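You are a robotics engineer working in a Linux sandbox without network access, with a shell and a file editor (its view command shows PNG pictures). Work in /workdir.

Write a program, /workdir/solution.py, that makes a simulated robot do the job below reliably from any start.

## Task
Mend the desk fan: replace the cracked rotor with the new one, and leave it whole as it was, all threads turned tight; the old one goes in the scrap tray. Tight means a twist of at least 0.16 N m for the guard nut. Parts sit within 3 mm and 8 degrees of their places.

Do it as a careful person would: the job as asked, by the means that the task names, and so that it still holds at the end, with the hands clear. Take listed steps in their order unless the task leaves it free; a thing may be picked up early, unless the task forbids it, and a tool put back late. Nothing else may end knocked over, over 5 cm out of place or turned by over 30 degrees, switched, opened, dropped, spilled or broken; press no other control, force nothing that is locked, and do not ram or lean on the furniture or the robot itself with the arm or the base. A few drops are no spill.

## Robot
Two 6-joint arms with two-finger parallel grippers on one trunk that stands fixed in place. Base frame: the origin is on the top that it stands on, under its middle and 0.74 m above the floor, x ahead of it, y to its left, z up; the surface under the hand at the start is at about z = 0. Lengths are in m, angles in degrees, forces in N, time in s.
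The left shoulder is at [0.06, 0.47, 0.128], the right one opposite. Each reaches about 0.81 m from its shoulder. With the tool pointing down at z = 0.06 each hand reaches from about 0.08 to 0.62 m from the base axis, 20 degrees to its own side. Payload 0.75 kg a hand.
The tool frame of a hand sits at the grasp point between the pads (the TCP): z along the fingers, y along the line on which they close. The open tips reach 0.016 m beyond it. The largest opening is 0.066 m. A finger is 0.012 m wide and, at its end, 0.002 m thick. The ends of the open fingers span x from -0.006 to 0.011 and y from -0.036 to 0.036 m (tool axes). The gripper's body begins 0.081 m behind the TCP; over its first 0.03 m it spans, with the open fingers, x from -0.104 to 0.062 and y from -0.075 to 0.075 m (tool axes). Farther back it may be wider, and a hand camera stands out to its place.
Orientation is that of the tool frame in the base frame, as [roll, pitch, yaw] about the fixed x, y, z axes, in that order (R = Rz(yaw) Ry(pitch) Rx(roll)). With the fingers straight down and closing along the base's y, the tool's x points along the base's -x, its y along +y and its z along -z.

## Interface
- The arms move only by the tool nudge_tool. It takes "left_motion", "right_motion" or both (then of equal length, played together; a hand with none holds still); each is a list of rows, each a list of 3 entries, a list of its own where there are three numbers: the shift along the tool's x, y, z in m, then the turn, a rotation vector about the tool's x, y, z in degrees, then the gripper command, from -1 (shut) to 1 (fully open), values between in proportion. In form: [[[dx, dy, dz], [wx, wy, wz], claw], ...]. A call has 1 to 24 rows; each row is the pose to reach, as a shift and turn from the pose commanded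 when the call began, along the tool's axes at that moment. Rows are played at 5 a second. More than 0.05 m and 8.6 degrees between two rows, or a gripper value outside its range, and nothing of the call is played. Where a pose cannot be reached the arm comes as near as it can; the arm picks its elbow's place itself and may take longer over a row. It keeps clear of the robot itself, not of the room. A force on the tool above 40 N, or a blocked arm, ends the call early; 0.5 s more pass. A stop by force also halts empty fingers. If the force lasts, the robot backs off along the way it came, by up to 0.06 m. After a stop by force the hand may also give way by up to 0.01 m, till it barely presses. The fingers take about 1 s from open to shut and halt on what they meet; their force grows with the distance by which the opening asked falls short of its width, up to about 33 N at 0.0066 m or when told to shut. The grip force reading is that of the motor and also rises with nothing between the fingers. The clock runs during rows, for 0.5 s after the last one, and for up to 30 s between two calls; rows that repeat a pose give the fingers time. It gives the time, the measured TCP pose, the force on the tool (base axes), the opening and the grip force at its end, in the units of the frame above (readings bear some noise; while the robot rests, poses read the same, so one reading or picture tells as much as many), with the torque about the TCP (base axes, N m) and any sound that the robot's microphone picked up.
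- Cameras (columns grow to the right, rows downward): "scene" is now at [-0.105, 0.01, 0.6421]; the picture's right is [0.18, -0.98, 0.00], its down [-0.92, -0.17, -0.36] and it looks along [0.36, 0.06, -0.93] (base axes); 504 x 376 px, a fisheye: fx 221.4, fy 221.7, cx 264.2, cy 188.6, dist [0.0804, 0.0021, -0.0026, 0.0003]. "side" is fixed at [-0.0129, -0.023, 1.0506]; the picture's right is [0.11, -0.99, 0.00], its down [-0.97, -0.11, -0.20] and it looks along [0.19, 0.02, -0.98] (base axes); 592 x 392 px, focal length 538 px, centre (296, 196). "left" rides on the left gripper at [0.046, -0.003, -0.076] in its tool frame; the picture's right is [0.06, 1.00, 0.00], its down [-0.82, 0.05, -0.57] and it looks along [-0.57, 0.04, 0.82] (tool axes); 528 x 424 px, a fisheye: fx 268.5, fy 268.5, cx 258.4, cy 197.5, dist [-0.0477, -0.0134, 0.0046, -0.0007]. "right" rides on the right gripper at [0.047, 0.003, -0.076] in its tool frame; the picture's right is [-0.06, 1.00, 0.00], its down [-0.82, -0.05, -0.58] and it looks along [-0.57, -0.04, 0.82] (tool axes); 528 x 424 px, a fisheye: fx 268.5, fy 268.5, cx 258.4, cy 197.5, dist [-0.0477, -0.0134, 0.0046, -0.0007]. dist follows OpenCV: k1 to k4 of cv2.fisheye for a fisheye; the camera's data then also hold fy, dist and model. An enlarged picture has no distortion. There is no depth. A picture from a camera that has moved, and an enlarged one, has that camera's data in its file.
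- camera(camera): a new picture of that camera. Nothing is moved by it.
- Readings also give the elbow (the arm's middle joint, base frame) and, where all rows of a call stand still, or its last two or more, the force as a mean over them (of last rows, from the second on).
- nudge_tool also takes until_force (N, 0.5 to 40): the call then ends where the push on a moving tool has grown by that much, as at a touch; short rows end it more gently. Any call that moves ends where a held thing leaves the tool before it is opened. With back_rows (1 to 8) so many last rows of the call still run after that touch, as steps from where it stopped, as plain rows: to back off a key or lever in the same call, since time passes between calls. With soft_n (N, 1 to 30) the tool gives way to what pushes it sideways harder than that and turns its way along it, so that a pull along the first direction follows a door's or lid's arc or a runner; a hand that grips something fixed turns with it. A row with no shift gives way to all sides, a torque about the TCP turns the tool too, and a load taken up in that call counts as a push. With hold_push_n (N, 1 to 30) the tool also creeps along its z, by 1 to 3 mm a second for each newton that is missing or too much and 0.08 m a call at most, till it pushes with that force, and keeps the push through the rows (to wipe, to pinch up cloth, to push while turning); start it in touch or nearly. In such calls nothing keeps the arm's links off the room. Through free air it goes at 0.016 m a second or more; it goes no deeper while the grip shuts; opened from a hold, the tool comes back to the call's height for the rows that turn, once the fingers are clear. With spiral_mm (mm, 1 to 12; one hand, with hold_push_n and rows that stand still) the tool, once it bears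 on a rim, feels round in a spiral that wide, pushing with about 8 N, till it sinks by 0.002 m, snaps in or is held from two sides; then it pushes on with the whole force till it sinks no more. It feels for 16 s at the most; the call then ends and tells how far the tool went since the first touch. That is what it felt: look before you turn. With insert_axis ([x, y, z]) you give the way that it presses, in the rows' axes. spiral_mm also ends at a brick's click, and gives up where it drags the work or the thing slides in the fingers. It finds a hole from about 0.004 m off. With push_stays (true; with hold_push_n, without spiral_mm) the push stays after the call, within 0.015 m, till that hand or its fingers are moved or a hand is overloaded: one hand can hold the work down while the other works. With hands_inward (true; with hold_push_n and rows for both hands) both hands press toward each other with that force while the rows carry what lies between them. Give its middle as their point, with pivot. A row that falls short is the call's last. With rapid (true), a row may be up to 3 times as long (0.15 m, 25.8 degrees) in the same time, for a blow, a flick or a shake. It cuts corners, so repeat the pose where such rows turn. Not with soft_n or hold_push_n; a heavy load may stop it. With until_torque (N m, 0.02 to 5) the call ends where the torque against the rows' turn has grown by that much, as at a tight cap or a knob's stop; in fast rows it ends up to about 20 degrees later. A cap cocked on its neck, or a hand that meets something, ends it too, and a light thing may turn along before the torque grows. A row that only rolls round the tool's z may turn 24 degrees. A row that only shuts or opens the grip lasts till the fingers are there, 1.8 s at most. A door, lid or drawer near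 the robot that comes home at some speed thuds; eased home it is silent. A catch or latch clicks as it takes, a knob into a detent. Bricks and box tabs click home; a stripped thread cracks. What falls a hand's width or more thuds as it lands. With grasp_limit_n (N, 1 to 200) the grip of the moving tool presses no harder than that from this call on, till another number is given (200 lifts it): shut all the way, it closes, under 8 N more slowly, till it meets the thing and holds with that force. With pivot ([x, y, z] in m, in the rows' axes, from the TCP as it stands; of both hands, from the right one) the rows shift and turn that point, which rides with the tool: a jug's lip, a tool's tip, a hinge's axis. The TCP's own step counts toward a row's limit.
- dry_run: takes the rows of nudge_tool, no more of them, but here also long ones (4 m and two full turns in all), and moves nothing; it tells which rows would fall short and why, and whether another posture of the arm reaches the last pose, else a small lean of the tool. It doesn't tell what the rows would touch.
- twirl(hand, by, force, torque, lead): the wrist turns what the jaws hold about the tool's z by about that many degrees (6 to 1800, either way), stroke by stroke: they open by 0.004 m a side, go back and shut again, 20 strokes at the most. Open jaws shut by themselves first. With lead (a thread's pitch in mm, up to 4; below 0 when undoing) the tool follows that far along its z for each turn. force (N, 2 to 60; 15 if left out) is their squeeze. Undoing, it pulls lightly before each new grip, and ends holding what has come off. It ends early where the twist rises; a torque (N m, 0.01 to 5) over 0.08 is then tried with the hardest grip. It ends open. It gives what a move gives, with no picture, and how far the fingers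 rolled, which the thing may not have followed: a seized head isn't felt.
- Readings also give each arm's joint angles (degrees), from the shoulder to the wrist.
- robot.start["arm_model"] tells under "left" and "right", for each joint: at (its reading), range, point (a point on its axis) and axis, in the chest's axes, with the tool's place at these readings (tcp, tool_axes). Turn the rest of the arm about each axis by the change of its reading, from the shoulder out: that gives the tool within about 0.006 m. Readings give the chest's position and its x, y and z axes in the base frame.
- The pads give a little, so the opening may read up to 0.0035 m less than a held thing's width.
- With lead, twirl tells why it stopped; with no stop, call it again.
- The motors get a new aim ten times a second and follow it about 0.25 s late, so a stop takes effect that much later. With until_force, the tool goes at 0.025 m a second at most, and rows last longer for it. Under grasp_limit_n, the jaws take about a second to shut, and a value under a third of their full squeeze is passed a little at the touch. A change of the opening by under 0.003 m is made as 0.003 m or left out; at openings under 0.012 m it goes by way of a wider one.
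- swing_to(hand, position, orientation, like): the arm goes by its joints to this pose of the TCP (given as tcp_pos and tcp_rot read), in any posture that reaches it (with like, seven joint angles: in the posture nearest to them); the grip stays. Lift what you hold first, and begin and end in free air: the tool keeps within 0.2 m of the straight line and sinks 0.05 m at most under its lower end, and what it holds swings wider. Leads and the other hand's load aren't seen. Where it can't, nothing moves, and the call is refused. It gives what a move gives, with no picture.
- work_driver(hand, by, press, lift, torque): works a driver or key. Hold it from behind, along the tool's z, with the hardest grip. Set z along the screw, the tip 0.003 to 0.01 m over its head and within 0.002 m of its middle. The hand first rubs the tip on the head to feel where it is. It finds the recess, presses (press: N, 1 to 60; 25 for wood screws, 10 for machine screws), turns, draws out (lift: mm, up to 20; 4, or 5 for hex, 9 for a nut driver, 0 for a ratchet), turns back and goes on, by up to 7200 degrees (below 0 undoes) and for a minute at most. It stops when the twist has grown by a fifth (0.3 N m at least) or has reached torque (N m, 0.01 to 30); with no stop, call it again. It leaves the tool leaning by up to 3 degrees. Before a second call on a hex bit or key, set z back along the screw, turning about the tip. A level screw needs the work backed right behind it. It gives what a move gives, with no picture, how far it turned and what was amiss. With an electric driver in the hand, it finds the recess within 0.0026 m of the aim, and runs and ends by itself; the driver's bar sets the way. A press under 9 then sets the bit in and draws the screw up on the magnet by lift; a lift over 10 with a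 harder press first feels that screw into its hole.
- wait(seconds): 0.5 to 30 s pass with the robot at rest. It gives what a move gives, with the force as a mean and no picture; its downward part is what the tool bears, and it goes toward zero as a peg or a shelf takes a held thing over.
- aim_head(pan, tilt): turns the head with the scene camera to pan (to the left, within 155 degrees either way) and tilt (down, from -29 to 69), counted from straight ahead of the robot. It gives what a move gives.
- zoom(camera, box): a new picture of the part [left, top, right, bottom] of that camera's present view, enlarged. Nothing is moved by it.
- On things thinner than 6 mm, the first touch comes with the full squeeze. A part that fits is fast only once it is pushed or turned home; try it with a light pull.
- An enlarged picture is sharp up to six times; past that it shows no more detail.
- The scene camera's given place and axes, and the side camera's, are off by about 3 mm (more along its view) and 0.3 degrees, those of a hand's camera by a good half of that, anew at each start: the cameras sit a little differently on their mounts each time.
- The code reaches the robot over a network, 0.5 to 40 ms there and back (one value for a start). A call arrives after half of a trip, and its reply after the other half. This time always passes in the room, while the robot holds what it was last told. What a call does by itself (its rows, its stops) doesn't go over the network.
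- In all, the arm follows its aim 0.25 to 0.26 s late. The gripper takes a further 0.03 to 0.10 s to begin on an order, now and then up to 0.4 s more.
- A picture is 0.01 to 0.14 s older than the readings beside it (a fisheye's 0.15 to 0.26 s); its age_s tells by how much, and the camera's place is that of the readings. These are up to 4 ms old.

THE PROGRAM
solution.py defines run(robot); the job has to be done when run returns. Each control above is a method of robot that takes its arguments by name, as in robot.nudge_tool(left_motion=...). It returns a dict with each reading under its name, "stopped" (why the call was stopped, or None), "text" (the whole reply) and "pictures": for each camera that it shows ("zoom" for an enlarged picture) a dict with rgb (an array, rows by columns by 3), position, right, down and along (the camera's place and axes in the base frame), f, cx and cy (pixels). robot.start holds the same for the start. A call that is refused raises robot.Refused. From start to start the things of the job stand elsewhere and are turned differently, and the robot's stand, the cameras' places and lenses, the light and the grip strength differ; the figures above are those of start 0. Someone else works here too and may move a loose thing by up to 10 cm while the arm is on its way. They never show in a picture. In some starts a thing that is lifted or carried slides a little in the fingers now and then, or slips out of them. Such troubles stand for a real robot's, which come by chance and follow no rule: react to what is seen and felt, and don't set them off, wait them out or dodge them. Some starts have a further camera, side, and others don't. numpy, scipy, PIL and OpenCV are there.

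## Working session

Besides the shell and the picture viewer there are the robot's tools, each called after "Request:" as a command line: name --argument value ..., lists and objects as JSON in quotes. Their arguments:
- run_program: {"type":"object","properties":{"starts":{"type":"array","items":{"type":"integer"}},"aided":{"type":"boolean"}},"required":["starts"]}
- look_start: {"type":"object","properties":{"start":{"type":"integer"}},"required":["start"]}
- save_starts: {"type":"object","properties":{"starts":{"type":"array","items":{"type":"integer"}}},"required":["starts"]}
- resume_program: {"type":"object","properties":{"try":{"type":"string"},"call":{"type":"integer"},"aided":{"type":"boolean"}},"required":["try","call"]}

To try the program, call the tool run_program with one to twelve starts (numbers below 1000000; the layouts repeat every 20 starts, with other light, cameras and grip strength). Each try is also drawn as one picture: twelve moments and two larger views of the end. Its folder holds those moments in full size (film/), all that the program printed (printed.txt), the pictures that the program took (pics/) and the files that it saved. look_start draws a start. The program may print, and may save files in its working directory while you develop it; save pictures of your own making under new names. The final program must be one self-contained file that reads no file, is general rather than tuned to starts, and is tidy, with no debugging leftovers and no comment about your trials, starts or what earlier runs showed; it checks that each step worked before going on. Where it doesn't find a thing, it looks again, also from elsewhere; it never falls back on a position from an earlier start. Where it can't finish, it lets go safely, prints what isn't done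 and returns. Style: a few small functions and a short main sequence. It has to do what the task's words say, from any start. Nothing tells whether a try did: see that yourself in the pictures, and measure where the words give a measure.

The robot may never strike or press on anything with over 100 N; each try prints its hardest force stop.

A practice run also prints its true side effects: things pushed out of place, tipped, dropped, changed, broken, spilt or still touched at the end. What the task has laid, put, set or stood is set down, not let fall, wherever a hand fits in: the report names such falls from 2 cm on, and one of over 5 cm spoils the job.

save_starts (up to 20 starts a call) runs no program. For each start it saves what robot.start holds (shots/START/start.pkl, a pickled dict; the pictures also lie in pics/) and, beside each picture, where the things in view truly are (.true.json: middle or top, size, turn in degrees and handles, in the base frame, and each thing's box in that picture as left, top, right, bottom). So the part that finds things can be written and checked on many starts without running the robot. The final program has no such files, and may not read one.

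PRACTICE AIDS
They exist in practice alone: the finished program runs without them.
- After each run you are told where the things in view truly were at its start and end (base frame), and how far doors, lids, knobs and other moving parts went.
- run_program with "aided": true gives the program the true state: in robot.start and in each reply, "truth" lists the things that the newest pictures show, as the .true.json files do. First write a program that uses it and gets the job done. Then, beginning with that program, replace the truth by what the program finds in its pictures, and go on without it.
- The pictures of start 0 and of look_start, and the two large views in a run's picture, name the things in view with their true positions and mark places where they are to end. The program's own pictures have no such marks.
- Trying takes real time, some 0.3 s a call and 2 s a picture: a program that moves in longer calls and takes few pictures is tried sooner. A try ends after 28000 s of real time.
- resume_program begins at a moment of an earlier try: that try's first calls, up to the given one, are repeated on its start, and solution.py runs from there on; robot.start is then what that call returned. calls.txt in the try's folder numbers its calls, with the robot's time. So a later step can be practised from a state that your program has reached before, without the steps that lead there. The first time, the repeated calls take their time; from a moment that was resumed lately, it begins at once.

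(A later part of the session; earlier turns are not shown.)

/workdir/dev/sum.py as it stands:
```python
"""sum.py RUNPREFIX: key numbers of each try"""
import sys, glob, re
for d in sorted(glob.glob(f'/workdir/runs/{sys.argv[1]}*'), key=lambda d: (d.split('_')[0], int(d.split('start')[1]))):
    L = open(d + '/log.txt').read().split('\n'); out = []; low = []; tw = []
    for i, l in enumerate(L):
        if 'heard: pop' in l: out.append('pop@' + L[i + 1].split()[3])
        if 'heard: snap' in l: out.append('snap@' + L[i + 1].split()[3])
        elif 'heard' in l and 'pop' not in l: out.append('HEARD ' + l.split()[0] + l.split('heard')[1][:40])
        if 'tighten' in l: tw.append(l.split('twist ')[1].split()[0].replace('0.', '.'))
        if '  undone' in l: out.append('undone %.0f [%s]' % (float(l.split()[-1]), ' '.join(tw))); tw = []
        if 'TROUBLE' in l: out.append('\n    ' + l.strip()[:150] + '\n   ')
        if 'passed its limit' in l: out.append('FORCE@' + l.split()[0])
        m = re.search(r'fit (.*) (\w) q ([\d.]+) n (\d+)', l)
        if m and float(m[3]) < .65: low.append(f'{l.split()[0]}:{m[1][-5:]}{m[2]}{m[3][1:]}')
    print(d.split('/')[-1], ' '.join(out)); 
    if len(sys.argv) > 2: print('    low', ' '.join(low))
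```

```bash
cd /workdir && python3 dev/sum.py 045 low
```

```text
045_start3 pop@17 snap@6 undone -10 [.14 .44] undone 7 [.14 .29]
    low 161:fanl.62 422:fanr.60 521:nutl.62 521:nutl.60
045_start4 pop@17 snap@6 undone 0 [.10 .40] undone 1 [.09 .36]
    low 73:fanr.55 171:fanl.52 453:fanr.64 457:fanr.61 460:fanr.64 464:fanr.59
045_start9 pop@14 snap@12 undone 2 [.29] undone -2 [.23 .40]
    low 69:fanr.58 162:fanl.53 383:fanr.60 425:fanr.55 428:fanr.54 435:fanr.61 439:fanr.62 447:fanr.61 452:fanr.64
045_start10 pop@14 snap@12 
    412  644 TROUBLE fitting the guard the guard stands on its studs
    
    566  875 TROUBLE doing up the right nut the nut does not go on
    
    669 1028 TROUBLE doing up the right nut the nut does not go on
    
    760 1154 TROUBLE doing up the right nut the nut does not go on
    
    863 1308 TROUBLE doing up the right nut the nut does not go on
    
    960 1450 TROUBLE doing up the right nut the nut does not go on
   
    low 171:fanl.64 533:fanr.62 536:fanr.64 542:fanr.64 547:fanr.64 553:fanr.58 628:fanr.64 636:fanr.63 639:fanr.64 645:fanr.61 653:fanr.64 668:fanr.64 727:fanr.62 731:fanr.62 739:fanr.59 747:fanr.62 759:fanr.64 928:fanr.61 932:fanr.64 940:fanr.64 951:fanr.57 954:fanr.62 959:fanr.60
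045_start11 pop@20 snap@9 undone 1 [.25 .32] undone 9 [.27]
    low 68:fanr.52 167:fanl.50 432:fanr.63 440:fanr.64
045_start12 pop@17 snap@6 
    403  619 TROUBLE fitting the guard the guard stands on its studs
    
    502  762 TROUBLE doing up the right nut the nut is not where it was
    undone 0 [.22 .35] undone -18 [-.01 .34]
    low 69:fanr.55 95:nutS.08 169:fanl.43 255:rotorl.63 494:nutS.08 502:nutr.00 516:nutS.00 534:fanr.62 543:fanr.57 549:fanr.63 554:fanr.59 561:fanr.59
045_start13 pop@14 snap@6 undone -8 [.17 .40] undone 2 [.14 .38]
    low 
045_start14 pop@23 snap@9 undone -279 [.22 .30] 
    621  998 TROUBLE doing up the left nut the nut is not where it was
    undone 3 [.27 .39]
    low 436:fanr.60 439:fanr.60 441:fanr.62 556:nutl.52 556:nutl.52 556:nutl.54 556:nutl.31 556:nutl.54 585:nutl.56 593:nutl.50 600:nutl.49 607:nutl.45 614:nutl.43 621:nutl.42 644:nutl.47
```

```bash
cd /workdir && cat dev/lg.sh; dev/lg.sh 045_start10 5 | cut -c1-230 | head -150
```

```text
#!/bin/bash
# lg.sh RUN [first step]: compact log
sed -n "/==== step ${2:-0}/,\$p" /workdir/runs/$1/log.txt | grep -v '^  File\|^    [a-z~^]\|^Traceback' | sed 's/ sd \[[^]]*\]//' | cut -c1-${3:-200}
 371  574 ==== step 5 fitting the guard
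 376  582   fit fan S q 0.98 n 201 d [-0.1 0.0 -3.6 0.1 0.1 -0.0] at [352.5 89.6 95.4] y-61 t0.1 TRUE [350.0 89.0 53.0] y-61.0 t0
 379  584   fit guard S q 0.80 n 246 d [6.4 15.3 2.0 -0.2 0.7 4.6] at [87.4 187.3 6.0] y-172 t0.7 TRUE [88.0 186.0 9.0] y-171.0 t0
 383  593   fit fan l q 0.98 n 171 d [-6.1 -10.1 -2.0 -0.7 1.0 -3.1] at [346.4 79.5 97.0] y-64 t1.2 TRUE [350.0 89.0 53.0] y-61.0 t0
 383  593   tilt left [2.5 -2.6 0.0]
 385  598   settle 2 [-0.2 0.0 0.1 -0.0 -0.1 0.2] bias [-1.2 -1.7 3.0 -0.3 -0.2 0.0]
 386  598   fit fan l q 0.89 n 172 d [0.2 -0.1 0.4 -0.3 -0.1 -0.3] at [348.0 80.3 97.1] y-64 t0.3 TRUE [350.0 89.0 53.0] y-61.0 t0
 390  607   fit guard l q 0.81 n 200 d [-6.5 -13.7 -1.0 -0.2 0.4 -4.6] at [80.9 173.5 3.0] y-176 t0.5 TRUE [88.0 186.0 9.0] y-171.0 t0
 390  607   tilt left [2.1 -2.7 0.0]
 392  612   settle 2 [0.5 0.1 -0.4 -0.0 -0.0 0.4] bias [-0.7 -0.7 0.9 -0.1 -0.1 0.1]
 393  612   fit guard l q 0.95 n 165 d [-0.5 -1.2 0.5 0.1 0.1 -0.4] at [81.0 172.6 3.4] y-177 t0.1 TRUE [88.0 186.0 9.0] y-171.0 t0
 394  614   settle 1 [0.1 0.8 -1.1 0.1 0.1 -0.1] bias [-0.6 -0.2 0.1 -0.1 -0.0 0.0]
 398  618   fit guard l q 0.94 n 125 d [-0.0 0.5 -0.1 -0.0 0.2 -0.2] at [80.5 167.3 24.8] y-177 t3.7 TRUE [87.0 181.0 29.0] y-171.0 t4
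 398  618   tilt left [2.5 -2.6 0.0]
 401  627   fit guard l q 0.70 n 125 d [-0.1 0.1 -0.0 -0.1 -0.1 -0.0] at [348.8 81.7 147.6] y-65 t0.3 TRUE [351.0 90.0 153.0] y-61.0 t1
 406  638   settle 5 [-0.0 0.7 1.4 -0.4 -0.1 -0.2] bias [1.5 -1.0 7.6 -0.9 -0.7 0.0]
 407  638   fit guard l q 0.77 n 124 d [0.1 -0.2 0.0 0.2 0.1 0.1] at [348.2 80.2 125.6] y-64 t0.4 TRUE [351.0 89.0 131.0] y-61.0 t1
 407  638   fit fan l q 0.65 n 151 d [-0.4 1.1 -1.3 0.0 0.0 -0.0] at [347.6 81.4 95.8] y-65 t0.3 TRUE [350.0 89.0 53.0] y-61.0 t0
 409  642   settle 2 [-0.5 -0.3 1.5 -0.2 -0.2 -0.3] bias [0.8 -1.1 5.4 -0.7 -0.5 -0.0]
 410  643     sink [0.7] [351.5 82.6 129.5] [ 1.9 -2.3  6.7]
 411  644     sink [0.4] [351.6 82.6 129.1] [-7.1  9.5  4.4]
 412  644   fit guard l q 0.81 n 125 d [0.1 0.1 0.1 -0.3 0.0 0.1] at [348.5 81.7 108.1] y-64 t0.4 TRUE [351.0 91.0 114.0] y-60.0 t0
 412  644   rel [0.9 0.3 12.3 -0.2 0.2 0.3] [-7.1  9.5  4.4]
 412  644 TROUBLE fitting the guard the guard stands on its studs
 421  658   free ahead 0.291
 421  658   spot [84.0 172.0 0.0] margin 0.011
 424  665   fit guard l q 0.87 n 125 d [-0.0 0.1 -0.1 -0.1 0.0 -0.1] at [83.4 172.0 52.1] y-176 t0.3 TRUE [89.0 185.0 57.0] y-171.0 t0
 426  670   settle 2 [-0.1 -0.1 -1.1 0.1 0.4 0.1] bias [-0.2 -0.4 0.3 -0.1 0.1 -0.1]
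 427  671     sink [4.1] [83.8 170.2 45.9] [0.9 1.7 3.8]
 428  672     sink [4.2] [83.1 171.2 41.7] [ 1.9 -0.7  4.8]
 429  673     sink [3.4] [83.1 172.6 38.3] [-0.6 -1.9  4.8]
 430  674     sink [4.3] [83.0 171.7 34.0] [-0.9 -2.2  5.8]
 431  674     sink [4.5] [83.0 172.2 29.5] [-0.2 -2.3  5.8]
 432  676     sink [2.8] [83.2 171.3 26.7] [-0.6 -3.1  7.6]
 433  676     sink [3.2] [83.3 170.2 23.5] [ 0.8 -1.8 14.6]
 434  677     sink [0.0] [83.3 170.2 23.5] [ 0.1  1.2 23.4]
 435  678     sink [0.6] [83.6 168.3 22.9] [-1.4  1.1 35.8]
 435  678   down [-0.3 -0.2 -2.0 1.1 -0.2 -0.1] [-1.4  1.1 35.8]
 441  684     true [('k fan', [0.35, 0.089, 0.053], -61.0, 0), ('guard', [0.09, 0.185, 0.009], -171.0, 0)]
 446  693   fit fan S q 0.99 n 201 d [0.0 -0.0 -3.6 0.1 0.1 0.0] at [352.6 89.6 95.4] y-61 t0.1 TRUE [350.0 89.0 53.0] y-61.0 t0
 449  696   fit guard S q 0.78 n 246 d [5.8 14.1 2.5 -0.2 0.7 4.5] at [89.8 186.1 6.5] y-171 t0.7 TRUE [90.0 185.0 9.0] y-171.0 t0
 453  704   fit fan l q 0.95 n 173 d [-4.8 -9.0 -2.8 -0.0 -0.1 -3.1] at [347.7 80.6 96.2] y-64 t0.1 TRUE [350.0 89.0 53.0] y-61.0 t0
 453  704   tilt left [2.6 -2.7 0.0]
 456  712   settle 3 [0.7 0.8 0.4 -0.0 -0.0 0.0] bias [1.0 -1.3 6.0 -0.6 -0.4 -0.0]
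 457  712   fit fan l q 0.89 n 174 d [0.4 -0.2 1.0 -0.1 -0.2 -0.3] at [348.0 80.5 97.2] y-64 t0.2 TRUE [350.0 89.0 53.0] y-61.0 t0
 461  721   fit guard l q 0.82 n 199 d [-6.3 -13.2 -1.2 -0.3 0.3 -4.5] at [83.5 173.0 2.8] y-176 t0.4 TRUE [90.0 185.0 9.0] y-171.0 t0
 461  721   tilt left [2.2 -2.9 0.0]
 463  726   settle 2 [-0.9 -0.6 -1.8 0.2 0.2 -0.2] bias [-1.2 -0.8 1.1 -0.0 -0.0 -0.1]
 464  726   fit guard l q 0.93 n 165 d [-0.5 -1.1 0.1 0.3 0.3 -0.5] at [83.4 172.2 2.8] y-176 t0.4 TRUE [90.0 185.0 9.0] y-171.0 t0
 465  728   settle 1 [0.1 0.6 -1.9 0.1 0.1 0.0] bias [-1.1 -0.4 -0.2 0.0 0.0 -0.1]
 469  732   fit guard l q 0.94 n 126 d [-0.1 -0.0 0.2 -0.0 0.1 -0.2] at [82.7 163.5 27.0] y-176 t4.2 TRUE [90.0 177.0 32.0] y-171.0 t4
 469  732   tilt left [2.6 -2.7 0.0]
 472  740   fit guard l q 0.77 n 126 d [-0.0 -0.0 -0.0 0.1 -0.1 -0.0] at [348.7 81.1 143.7] y-64 t0.4 TRUE [351.0 90.0 149.0] y-61.0 t0
 475  747   settle 3 [0.3 -0.4 0.4 -0.1 0.1 -0.0] bias [0.5 -0.9 4.5 -0.5 -0.4 0.0]
 476  747   fit guard l q 0.80 n 125 d [-0.0 0.0 0.0 0.0 0.0 0.0] at [347.9 81.7 126.9] y-64 t0.2 TRUE [350.0 90.0 132.0] y-61.0 t0
 476  747   fit fan l q 0.65 n 150 d [-0.1 -0.0 -0.2 -0.0 0.0 -0.0] at [347.9 80.5 97.0] y-64 t0.2 TRUE [350.0 89.0 53.0] y-61.0 t0
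 482  760   settle 5 [-0.2 -0.6 1.5 -0.1 -0.0 -0.2] bias [0.2 -1.3 4.9 -0.4 -0.3 0.1]
 483  761     sink [4.7] [350.0 81.6 127.1] [-7.7 12.7 -3.4]
 484  762     sink [3.8] [349.9 81.4 123.3] [-9.9 13.1 -4.1]
 485  763     sink [2.1] [350.1 81.2 121.2] [-3.6  5.4  3.5]
 486  764     sink [2.3] [350.7 80.3 118.9] [ 5.4 -8.8 11.1]
 487  765     sink [0.1] [350.6 80.3 118.8] [  9.2 -12.3  15.9]
 488  765   fit guard l q 0.87 n 126 d [0.1 0.1 0.4 -0.5 -0.3 -0.1] at [348.2 79.9 98.0] y-65 t0.2 TRUE [351.0 89.0 104.0] y-61.0 t0
 488  765   rel [0.3 -0.5 0.9 -0.0 0.1 -0.1] [  9.2 -12.3  15.9]
 495  771   fit guard l q 0.84 n 164 d [0.7 -0.5 1.1 0.1 0.0 0.2] at [348.6 79.9 98.2] y-64 t0.1 TRUE [351.0 89.0 104.0] y-61.0 t0
 495  771   rel [0.8 0.4 1.1 0.0 0.1 0.2]
 496  771     true [('k fan', [0.35, 0.089, 0.053], -61.0, 0), ('guard', [0.351, 0.089, 0.104], -61.0, 0), ('rotor', [0.348, 0.087, 0.078], -94.0, 0)]
 496  771 ==== step 6 doing up the right nut
 501  780   fit fan S q 0.89 n 246 d [0.3 -0.4 -2.2 0.1 0.2 0.1] at [352.8 89.2 96.8] y-61 t0.2 TRUE [350.0 89.0 53.0] y-61.0 t0
 504  782   fit nut S q 0.90 n 48 d [-4.3 -0.3 1.2 -0.0 0.0 -0.0] at [163.7 -89.3 1.2] y74 t0.0 TRUE [166.0 -91.0 8.0] y-90.0 t0
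 508  790   fit nut r q 0.92 n 48 d [4.9 -2.3 -1.6 0.0 -0.0 -0.0] at [168.6 -91.6 -1.6] y-15 t0.0 TRUE [166.0 -91.0 8.0] y-90.0 t0
 510  794   settle 2 [0.5 0.0 -1.0 0.2 0.0 -0.0] bias [0.4 1.8 2.4 0.5 -0.1 -0.2]
 511  794   fit nut r q 0.98 n 48 d [-0.2 -0.8 0.8 -0.0 0.0 -0.0] at [168.3 -92.4 -0.9] y-15 t0.0 TRUE [166.0 -91.0 8.0] y-90.0 t0
 513  799   settle 2 [-0.4 -0.3 0.3 -0.1 0.0 0.1] bias [0.1 0.9 1.5 0.3 -0.1 -0.1]
 517  802   fit nut r q 1.00 n 27 d [0.5 -0.2 -0.2 -0.0 0.0 0.0] at [170.9 -86.7 22.9] y-15 t3.6 TRUE [168.0 -86.0 32.0] y-91.0 t4
 519  808   fit nut r q 1.00 n 27 d [0.1 0.0 -0.0 0.0 0.0 0.0] at [399.5 14.3 160.9] y-60 t16.8 TRUE [398.0 13.0 170.0] y-136.0 t17
 519  808   fit fan r q 0.81 n 165 d [-0.6 -0.7 -2.7 -0.1 0.6 1.8] at [395.9 9.9 96.3] y-59 t0.7 TRUE [350.0 89.0 53.0] y-61.0 t0
 519  808   tilt right [-1.8 0.9 0.0]
 520  811   settle 1 [0.3 -0.9 1.6 0.1 -0.2 0.1] bias [0.3 0.2 2.6 0.4 -0.2 -0.0]
 521  811   fit nut r q 1.00 n 27 d [0.1 0.1 -0.2 -0.0 0.0 0.0] at [399.9 15.5 130.5] y-58 t14.8 TRUE [398.0 15.0 140.0] y-134.0 t15
 521  811   fit fan r q 0.88 n 100 d [-0.4 -0.3 0.3 0.1 -0.1 0.1] at [396.5 9.8 96.7] y-59 t0.1 TRUE [350.0 89.0 53.0] y-61.0 t0
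 523  815   settle 2 [0.1 1.2 2.0 0.1 0.0 -0.2] bias [0.8 1.6 5.8 0.6 -0.3 -0.1]
 524  815   fit nut r q 0.96 n 27 d [-0.3 -0.3 0.4 -0.0 0.0 -0.0] at [399.0 11.9 116.2] y-58 t13.1 TRUE [398.0 12.0 125.0] y-134.0 t13
 524  815   fit fan r q 0.86 n 72 d [-0.5 -0.3 0.5 -0.1 -0.2 0.0] at [396.0 9.6 97.1] y-59 t0.3 TRUE [350.0 89.0 53.0] y-61.0 t0
 526  820   settle 1 [-0.6 -0.2 0.8 -0.2 0.1 -0.1] bias [0.4 1.4 6.3 0.4 -0.3 -0.2]
 527  820   fit nut r q 1.00 n 27 d [-0.1 0.0 -0.3 0.0 -0.0 -0.0] at [399.1 13.9 110.9] y132 t11.5 TRUE [397.0 11.0 120.0] y56.0 t11
 527  820   fit fan r q 0.65 n 81 d [-0.5 1.6 0.6 0.1 0.1 -0.3] at [395.5 11.2 97.7] y-59 t0.2 TRUE [350.0 89.0 53.0] y-61.0 t0
 529  825   settle 2 [0.6 -0.2 -0.0 0.1 -0.2 0.1] bias [1.2 -0.1 7.2 0.7 -0.6 -0.0]
 530  826     sink [2.2] [394.0 9.8 128.5] [-6.5 -9.1 -0.2]
 531  827     sink [2.1] [394.0 9.8 126.4] [-15.8 -20.7  -4.1]
 532  828     sink [0.3] [394.3 10.0 126.1] [ 7.9 12.8 16.9]
 533  828   fit nut r q 1.00 n 27 d [-0.1 -0.1 0.2 -0.0 0.0 -0.0] at [397.9 15.4 105.0] y131 t10.7 TRUE [396.0 13.0 114.0] y56.0 t9
 533  828   fit fan r q 0.62 n 66 d [0.2 -0.1 0.1 0.0 0.1 -0.0] at [395.7 11.1 97.8] y-59 t0.2 TRUE [350.0 89.0 53.0] y-61.0 t0
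 533  828   misfit [1.8 -4.5 1.2] [ 7.9 12.8 16.9]
 534  828     true [('k fan', [0.35, 0.089, 0.053], -61.0, 0), ('d nut', [0.396, 0.013, 0.114], 56.0, 9)]
 535  830   settle 1 [0.1 -0.0 0.2 0.2 0.0 -0.2] bias [1.3 -0.2 7.4 0.8 -0.6 -0.1]
 536  830   fit nut r q 1.00 n 27 d [0.0 -0.0 0.1 -0.0 0.0 0.0] at [398.2 15.2 112.6] y132 t11.1 TRUE [396.0 13.0 121.0] y56.0 t10
 536  830   fit fan r q 0.64 n 88 d [0.4 0.3 0.0 0.0 0.1 0.3] at [396.1 11.5 97.8] y-59 t0.2 TRUE [350.0 89.0 53.0] y-61.0 t0
 540  839   settle 4 [0.2 0.5 1.1 0.3 -0.1 0.3] bias [-0.5 1.8 7.7 0.9 -0.5 0.0]
 541  840     sink [0.3] [395.2 9.9 129.2] [-0.9 -1.1  4.3]
 542  840   fit nut r q 1.00 n 27 d [-0.0 0.0 0.0 -0.0 0.0 -0.0] at [398.7 15.4 108.2] y131 t11.0 TRUE [397.0 13.0 117.0] y56.0 t10
 542  840   fit fan r q 0.64 n 78 d [0.0 -0.1 -0.2 -0.0 0.0 0.1] at [396.1 11.3 97.6] y-59 t0.1 TRUE [350.0 89.0 53.0] y-61.0 t0
 542  840   misfit [1.4 -4.7 4.5] [-0.9 -1.1  4.3]
 543  840     true [('k fan', [0.35, 0.089, 0.053], -61.0, 0), ('d nut', [0.397, 0.013, 0.117], 56.0, 10)]
 546  847   settle 3 [0.7 0.2 -1.1 -0.1 0.1 -0.1] bias [1.6 1.4 5.2 0.5 -0.3 -0.1]
 547  847   fit nut r q 1.00 n 27 d [0.0 -0.0 -0.0 -0.0 0.0 0.0] at [398.1 15.3 113.3] y132 t11.3 TRUE [396.0 13.0 122.0] y56.0 t10
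 547  847   fit fan r q 0.64 n 97 d [-0.0 0.2 -0.1 -0.0 0.0 -0.1] at [396.0 11.5 97.5] y-59 t0.1 TRUE [350.0 89.0 53.0] y-61.0 t0
 550  854   settle 3 [0.3 -0.4 -0.6 0.1 -0.1 -0.1] bias [0.6 1.6 8.6 0.9 -0.6 -0.0]
 551  855     sink [4.0] [395.2 10.4 126.9] [ -7.4 -12.2  -1.8]
 552  856     sink [0.7] [395.3 10.4 126.2] [ -9.  -13.5  -0.1]
 553  856   fit nut r q 1.00 n 27 d [-0.1 -0.0 -0.1 -0.0 0.0 -0.0] at [398.8 15.8 105.3] y132 t10.6 TRUE [397.0 13.0 114.0] y56.0 t9
 553  856   fit fan r q 0.58 n 67 d [0.1 -0.1 0.1 0.0 0.1 0.0] at [396.1 11.4 97.6] y-59 t0.1 TRUE [350.0 89.0 53.0] y-61.0 t0
 553  856   misfit [1.5 -4.9 1.7] [ -9.  -13.5  -0.1]
 554  856     true [('k fan', [0.35, 0.089, 0.053], -61.0, 0), ('d nut', [0.397, 0.013, 0.114], 56.0, 9)]
 555  859   settle 1 [-0.2 -1.1 -1.2 -0.1 0.2 -0.0] bias [0.5 0.8 7.8 0.8 -0.5 -0.1]
 556  859   fit nut r q 1.00 n 27 d [0.0 0.0 0.1 -0.0 0.0 -0.0] at [398.9 16.7 113.5] y132 t11.3 TRUE [397.0 14.0 122.0] y56.0 t10
 556  859   fit fan r q 0.67 n 113 d [0.1 -0.5 -1.1 -0.3 -0.1 -0.1] at [396.2 10.9 96.5] y-59 t0.1 TRUE [350.0 89.0 53.0] y-61.0 t0
 562  873   settle 5 [-0.3 0.3 -1.4 -0.2 -0.0 -0.0] bias [0.2 1.4 5.2 0.4 -0.3 -0.1]
 563  874     sink [4.8] [394.8 8.7 125.9] [-11.1 -15.9  -1.6]
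 564  875     sink [0.1] [394.9 8.8 125.8] [ 9.  13.3 16.8]
 565  875   fit nut r q 1.00 n 27 d [0.1 -0.0 0.2 -0.0 0.0 -0.0] at [398.6 14.1 105.0] y131 t10.4 TRUE [396.0 12.0 114.0] y56.0 t9
 565  875   fit fan r q 0.66 n 65 d [-0.3 0.6 0.8 0.2 0.2 -0.1] at [395.8 11.5 97.4] y-59 t0.1 TRUE [350.0 89.0 53.0] y-61.0 t0
 565  875   misfit [0.1 -3.7 1.6] [ 9.  13.3 16.8]
 566  875     true [('k fan', [0.35, 0.089, 0.053], -61.0, 0), ('d nut', [0.396, 0.012, 0.114], 56.0, 9)]
 566  875 TROUBLE doing up the right nut the nut does not go on
 575  891   free ahead 0.288
 575  891   spot [84.0 172.0 0.0] margin 0.010
 575  891   spot [183.0 -59.0 0.0] margin 0.010
 578  898   fit nut r q 1.00 n 27 d [0.1 0.2 0.1 0.0 -0.0 -0.0] at [182.4 -61.4 44.4] y-16 t0.3 TRUE [180.0 -60.0 53.0] y-92.0 t1
 579  900   settle 1 [0.5 0.3 -1.3 0.1 0.2 0.0] bias [0.5 1.6 4.3 0.5 -0.2 -0.0]
 580  901     sink [2.9] [182.5 -58.1 43.9] [-0.9 -5.4  1.8]
 581  902     sink [3.4] [182.3 -58.9 40.5] [-0.2 -1.6  3.8]
 582  903     sink [5.3] [182.1 -60.0 35.2] [-1.8 -5.5  1.7]
 583  904     sink [3.2] [182.1 -59.4 32.0] [-0.5  2.2  4.8]
 584  904     sink [3.8] [182.3 -59.0 28.2] [0.5 1.9 5.6]
 585  905     sink [3.5] [182.4 -59.6 24.7] [0.5 2.  5.8]
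 586  906     sink [4.0] [182.7 -59.6 20.7] [-0.3  1.2  4.2]
 587  907     sink [0.4] [182.7 -59.5 20.3] [ 1.1  3.6 15.8]
 588  908     sink [0.1] [182.9 -58.7 20.2] [-0.6  0.  18. ]
 588  908   down [-0.2 -1.8 -1.3 -1.3 0.1 0.1] [-0.6  0.  18. ]
 595  915     true [('k fan', [0.35, 0.089, 0.053], -61.0, 0), ('d nut', [0.181, -0.059, 0.008], -92.0, 0)]
 600  922   fit fan S q 0.89 n 246 d [0.2 -0.0 -2.5 0.1 0.1 0.0] at [353.0 89.2 96.5] y-61 t0.1 TRUE [350.0 89.0 53.0] y-61.0 t0
 603  925   fit nut S q 0.94 n 48 d [-4.3 1.3 1.0 -0.0 0.0 -0.0] at [178.7 -57.7 1.0] y-16 t0.0 TRUE [181.0 -59.0 8.0] y-92.0 t0
 607  934   fit nut r q 0.94 n 48 d [4.9 -1.6 -3.1 0.0 -0.0 0.0] at [183.7 -59.4 -3.1] y-16 t0.0 TRUE [181.0 -59.0 8.0] y-92.0 t0
 609  938   settle 2 [-0.2 -0.1 -0.5 0.0 0.1 0.2] bias [-0.4 1.6 2.1 0.3 -0.1 -0.0]
 610  938   fit nut r q 0.94 n 48 d [-0.1 -1.4 2.0 0.0 -0.0 -0.0] at [183.5 -60.7 -1.1] y-16 t0.0 TRUE [181.0 -59.0 8.0] y-92.0 t0
 611  940   settle 1 [0.7 0.7 -0.7 -0.1 0.0 0.0] bias [0.1 2.1 1.6 0.3 -0.0 0.0]
 615  944   fit nut r q 1.00 n 27 d [-0.0 0.0 0.1 0.0 0.0 0.0] at [185.9 -54.2 23.6] y-16 t3.3 TRUE [183.0 -53.0 32.0] y-93.0 t3
 617  950   fit nut r q 1.00 n 27 d [0.1 0.0 -0.0 0.0 -0.0 0.0] at [401.1 14.1 156.6] y-60 t17.1 TRUE [399.0 13.0 166.0] y-137.0 t17
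 617  950   fit fan r q 0.83 n 161 d [-0.1 -0.2 -3.2 0.1 0.1 1.8] at [396.6 10.3 95.8] y-59 t0.1 TRUE [350.0 89.0 53.0] y-61.0 t0
```

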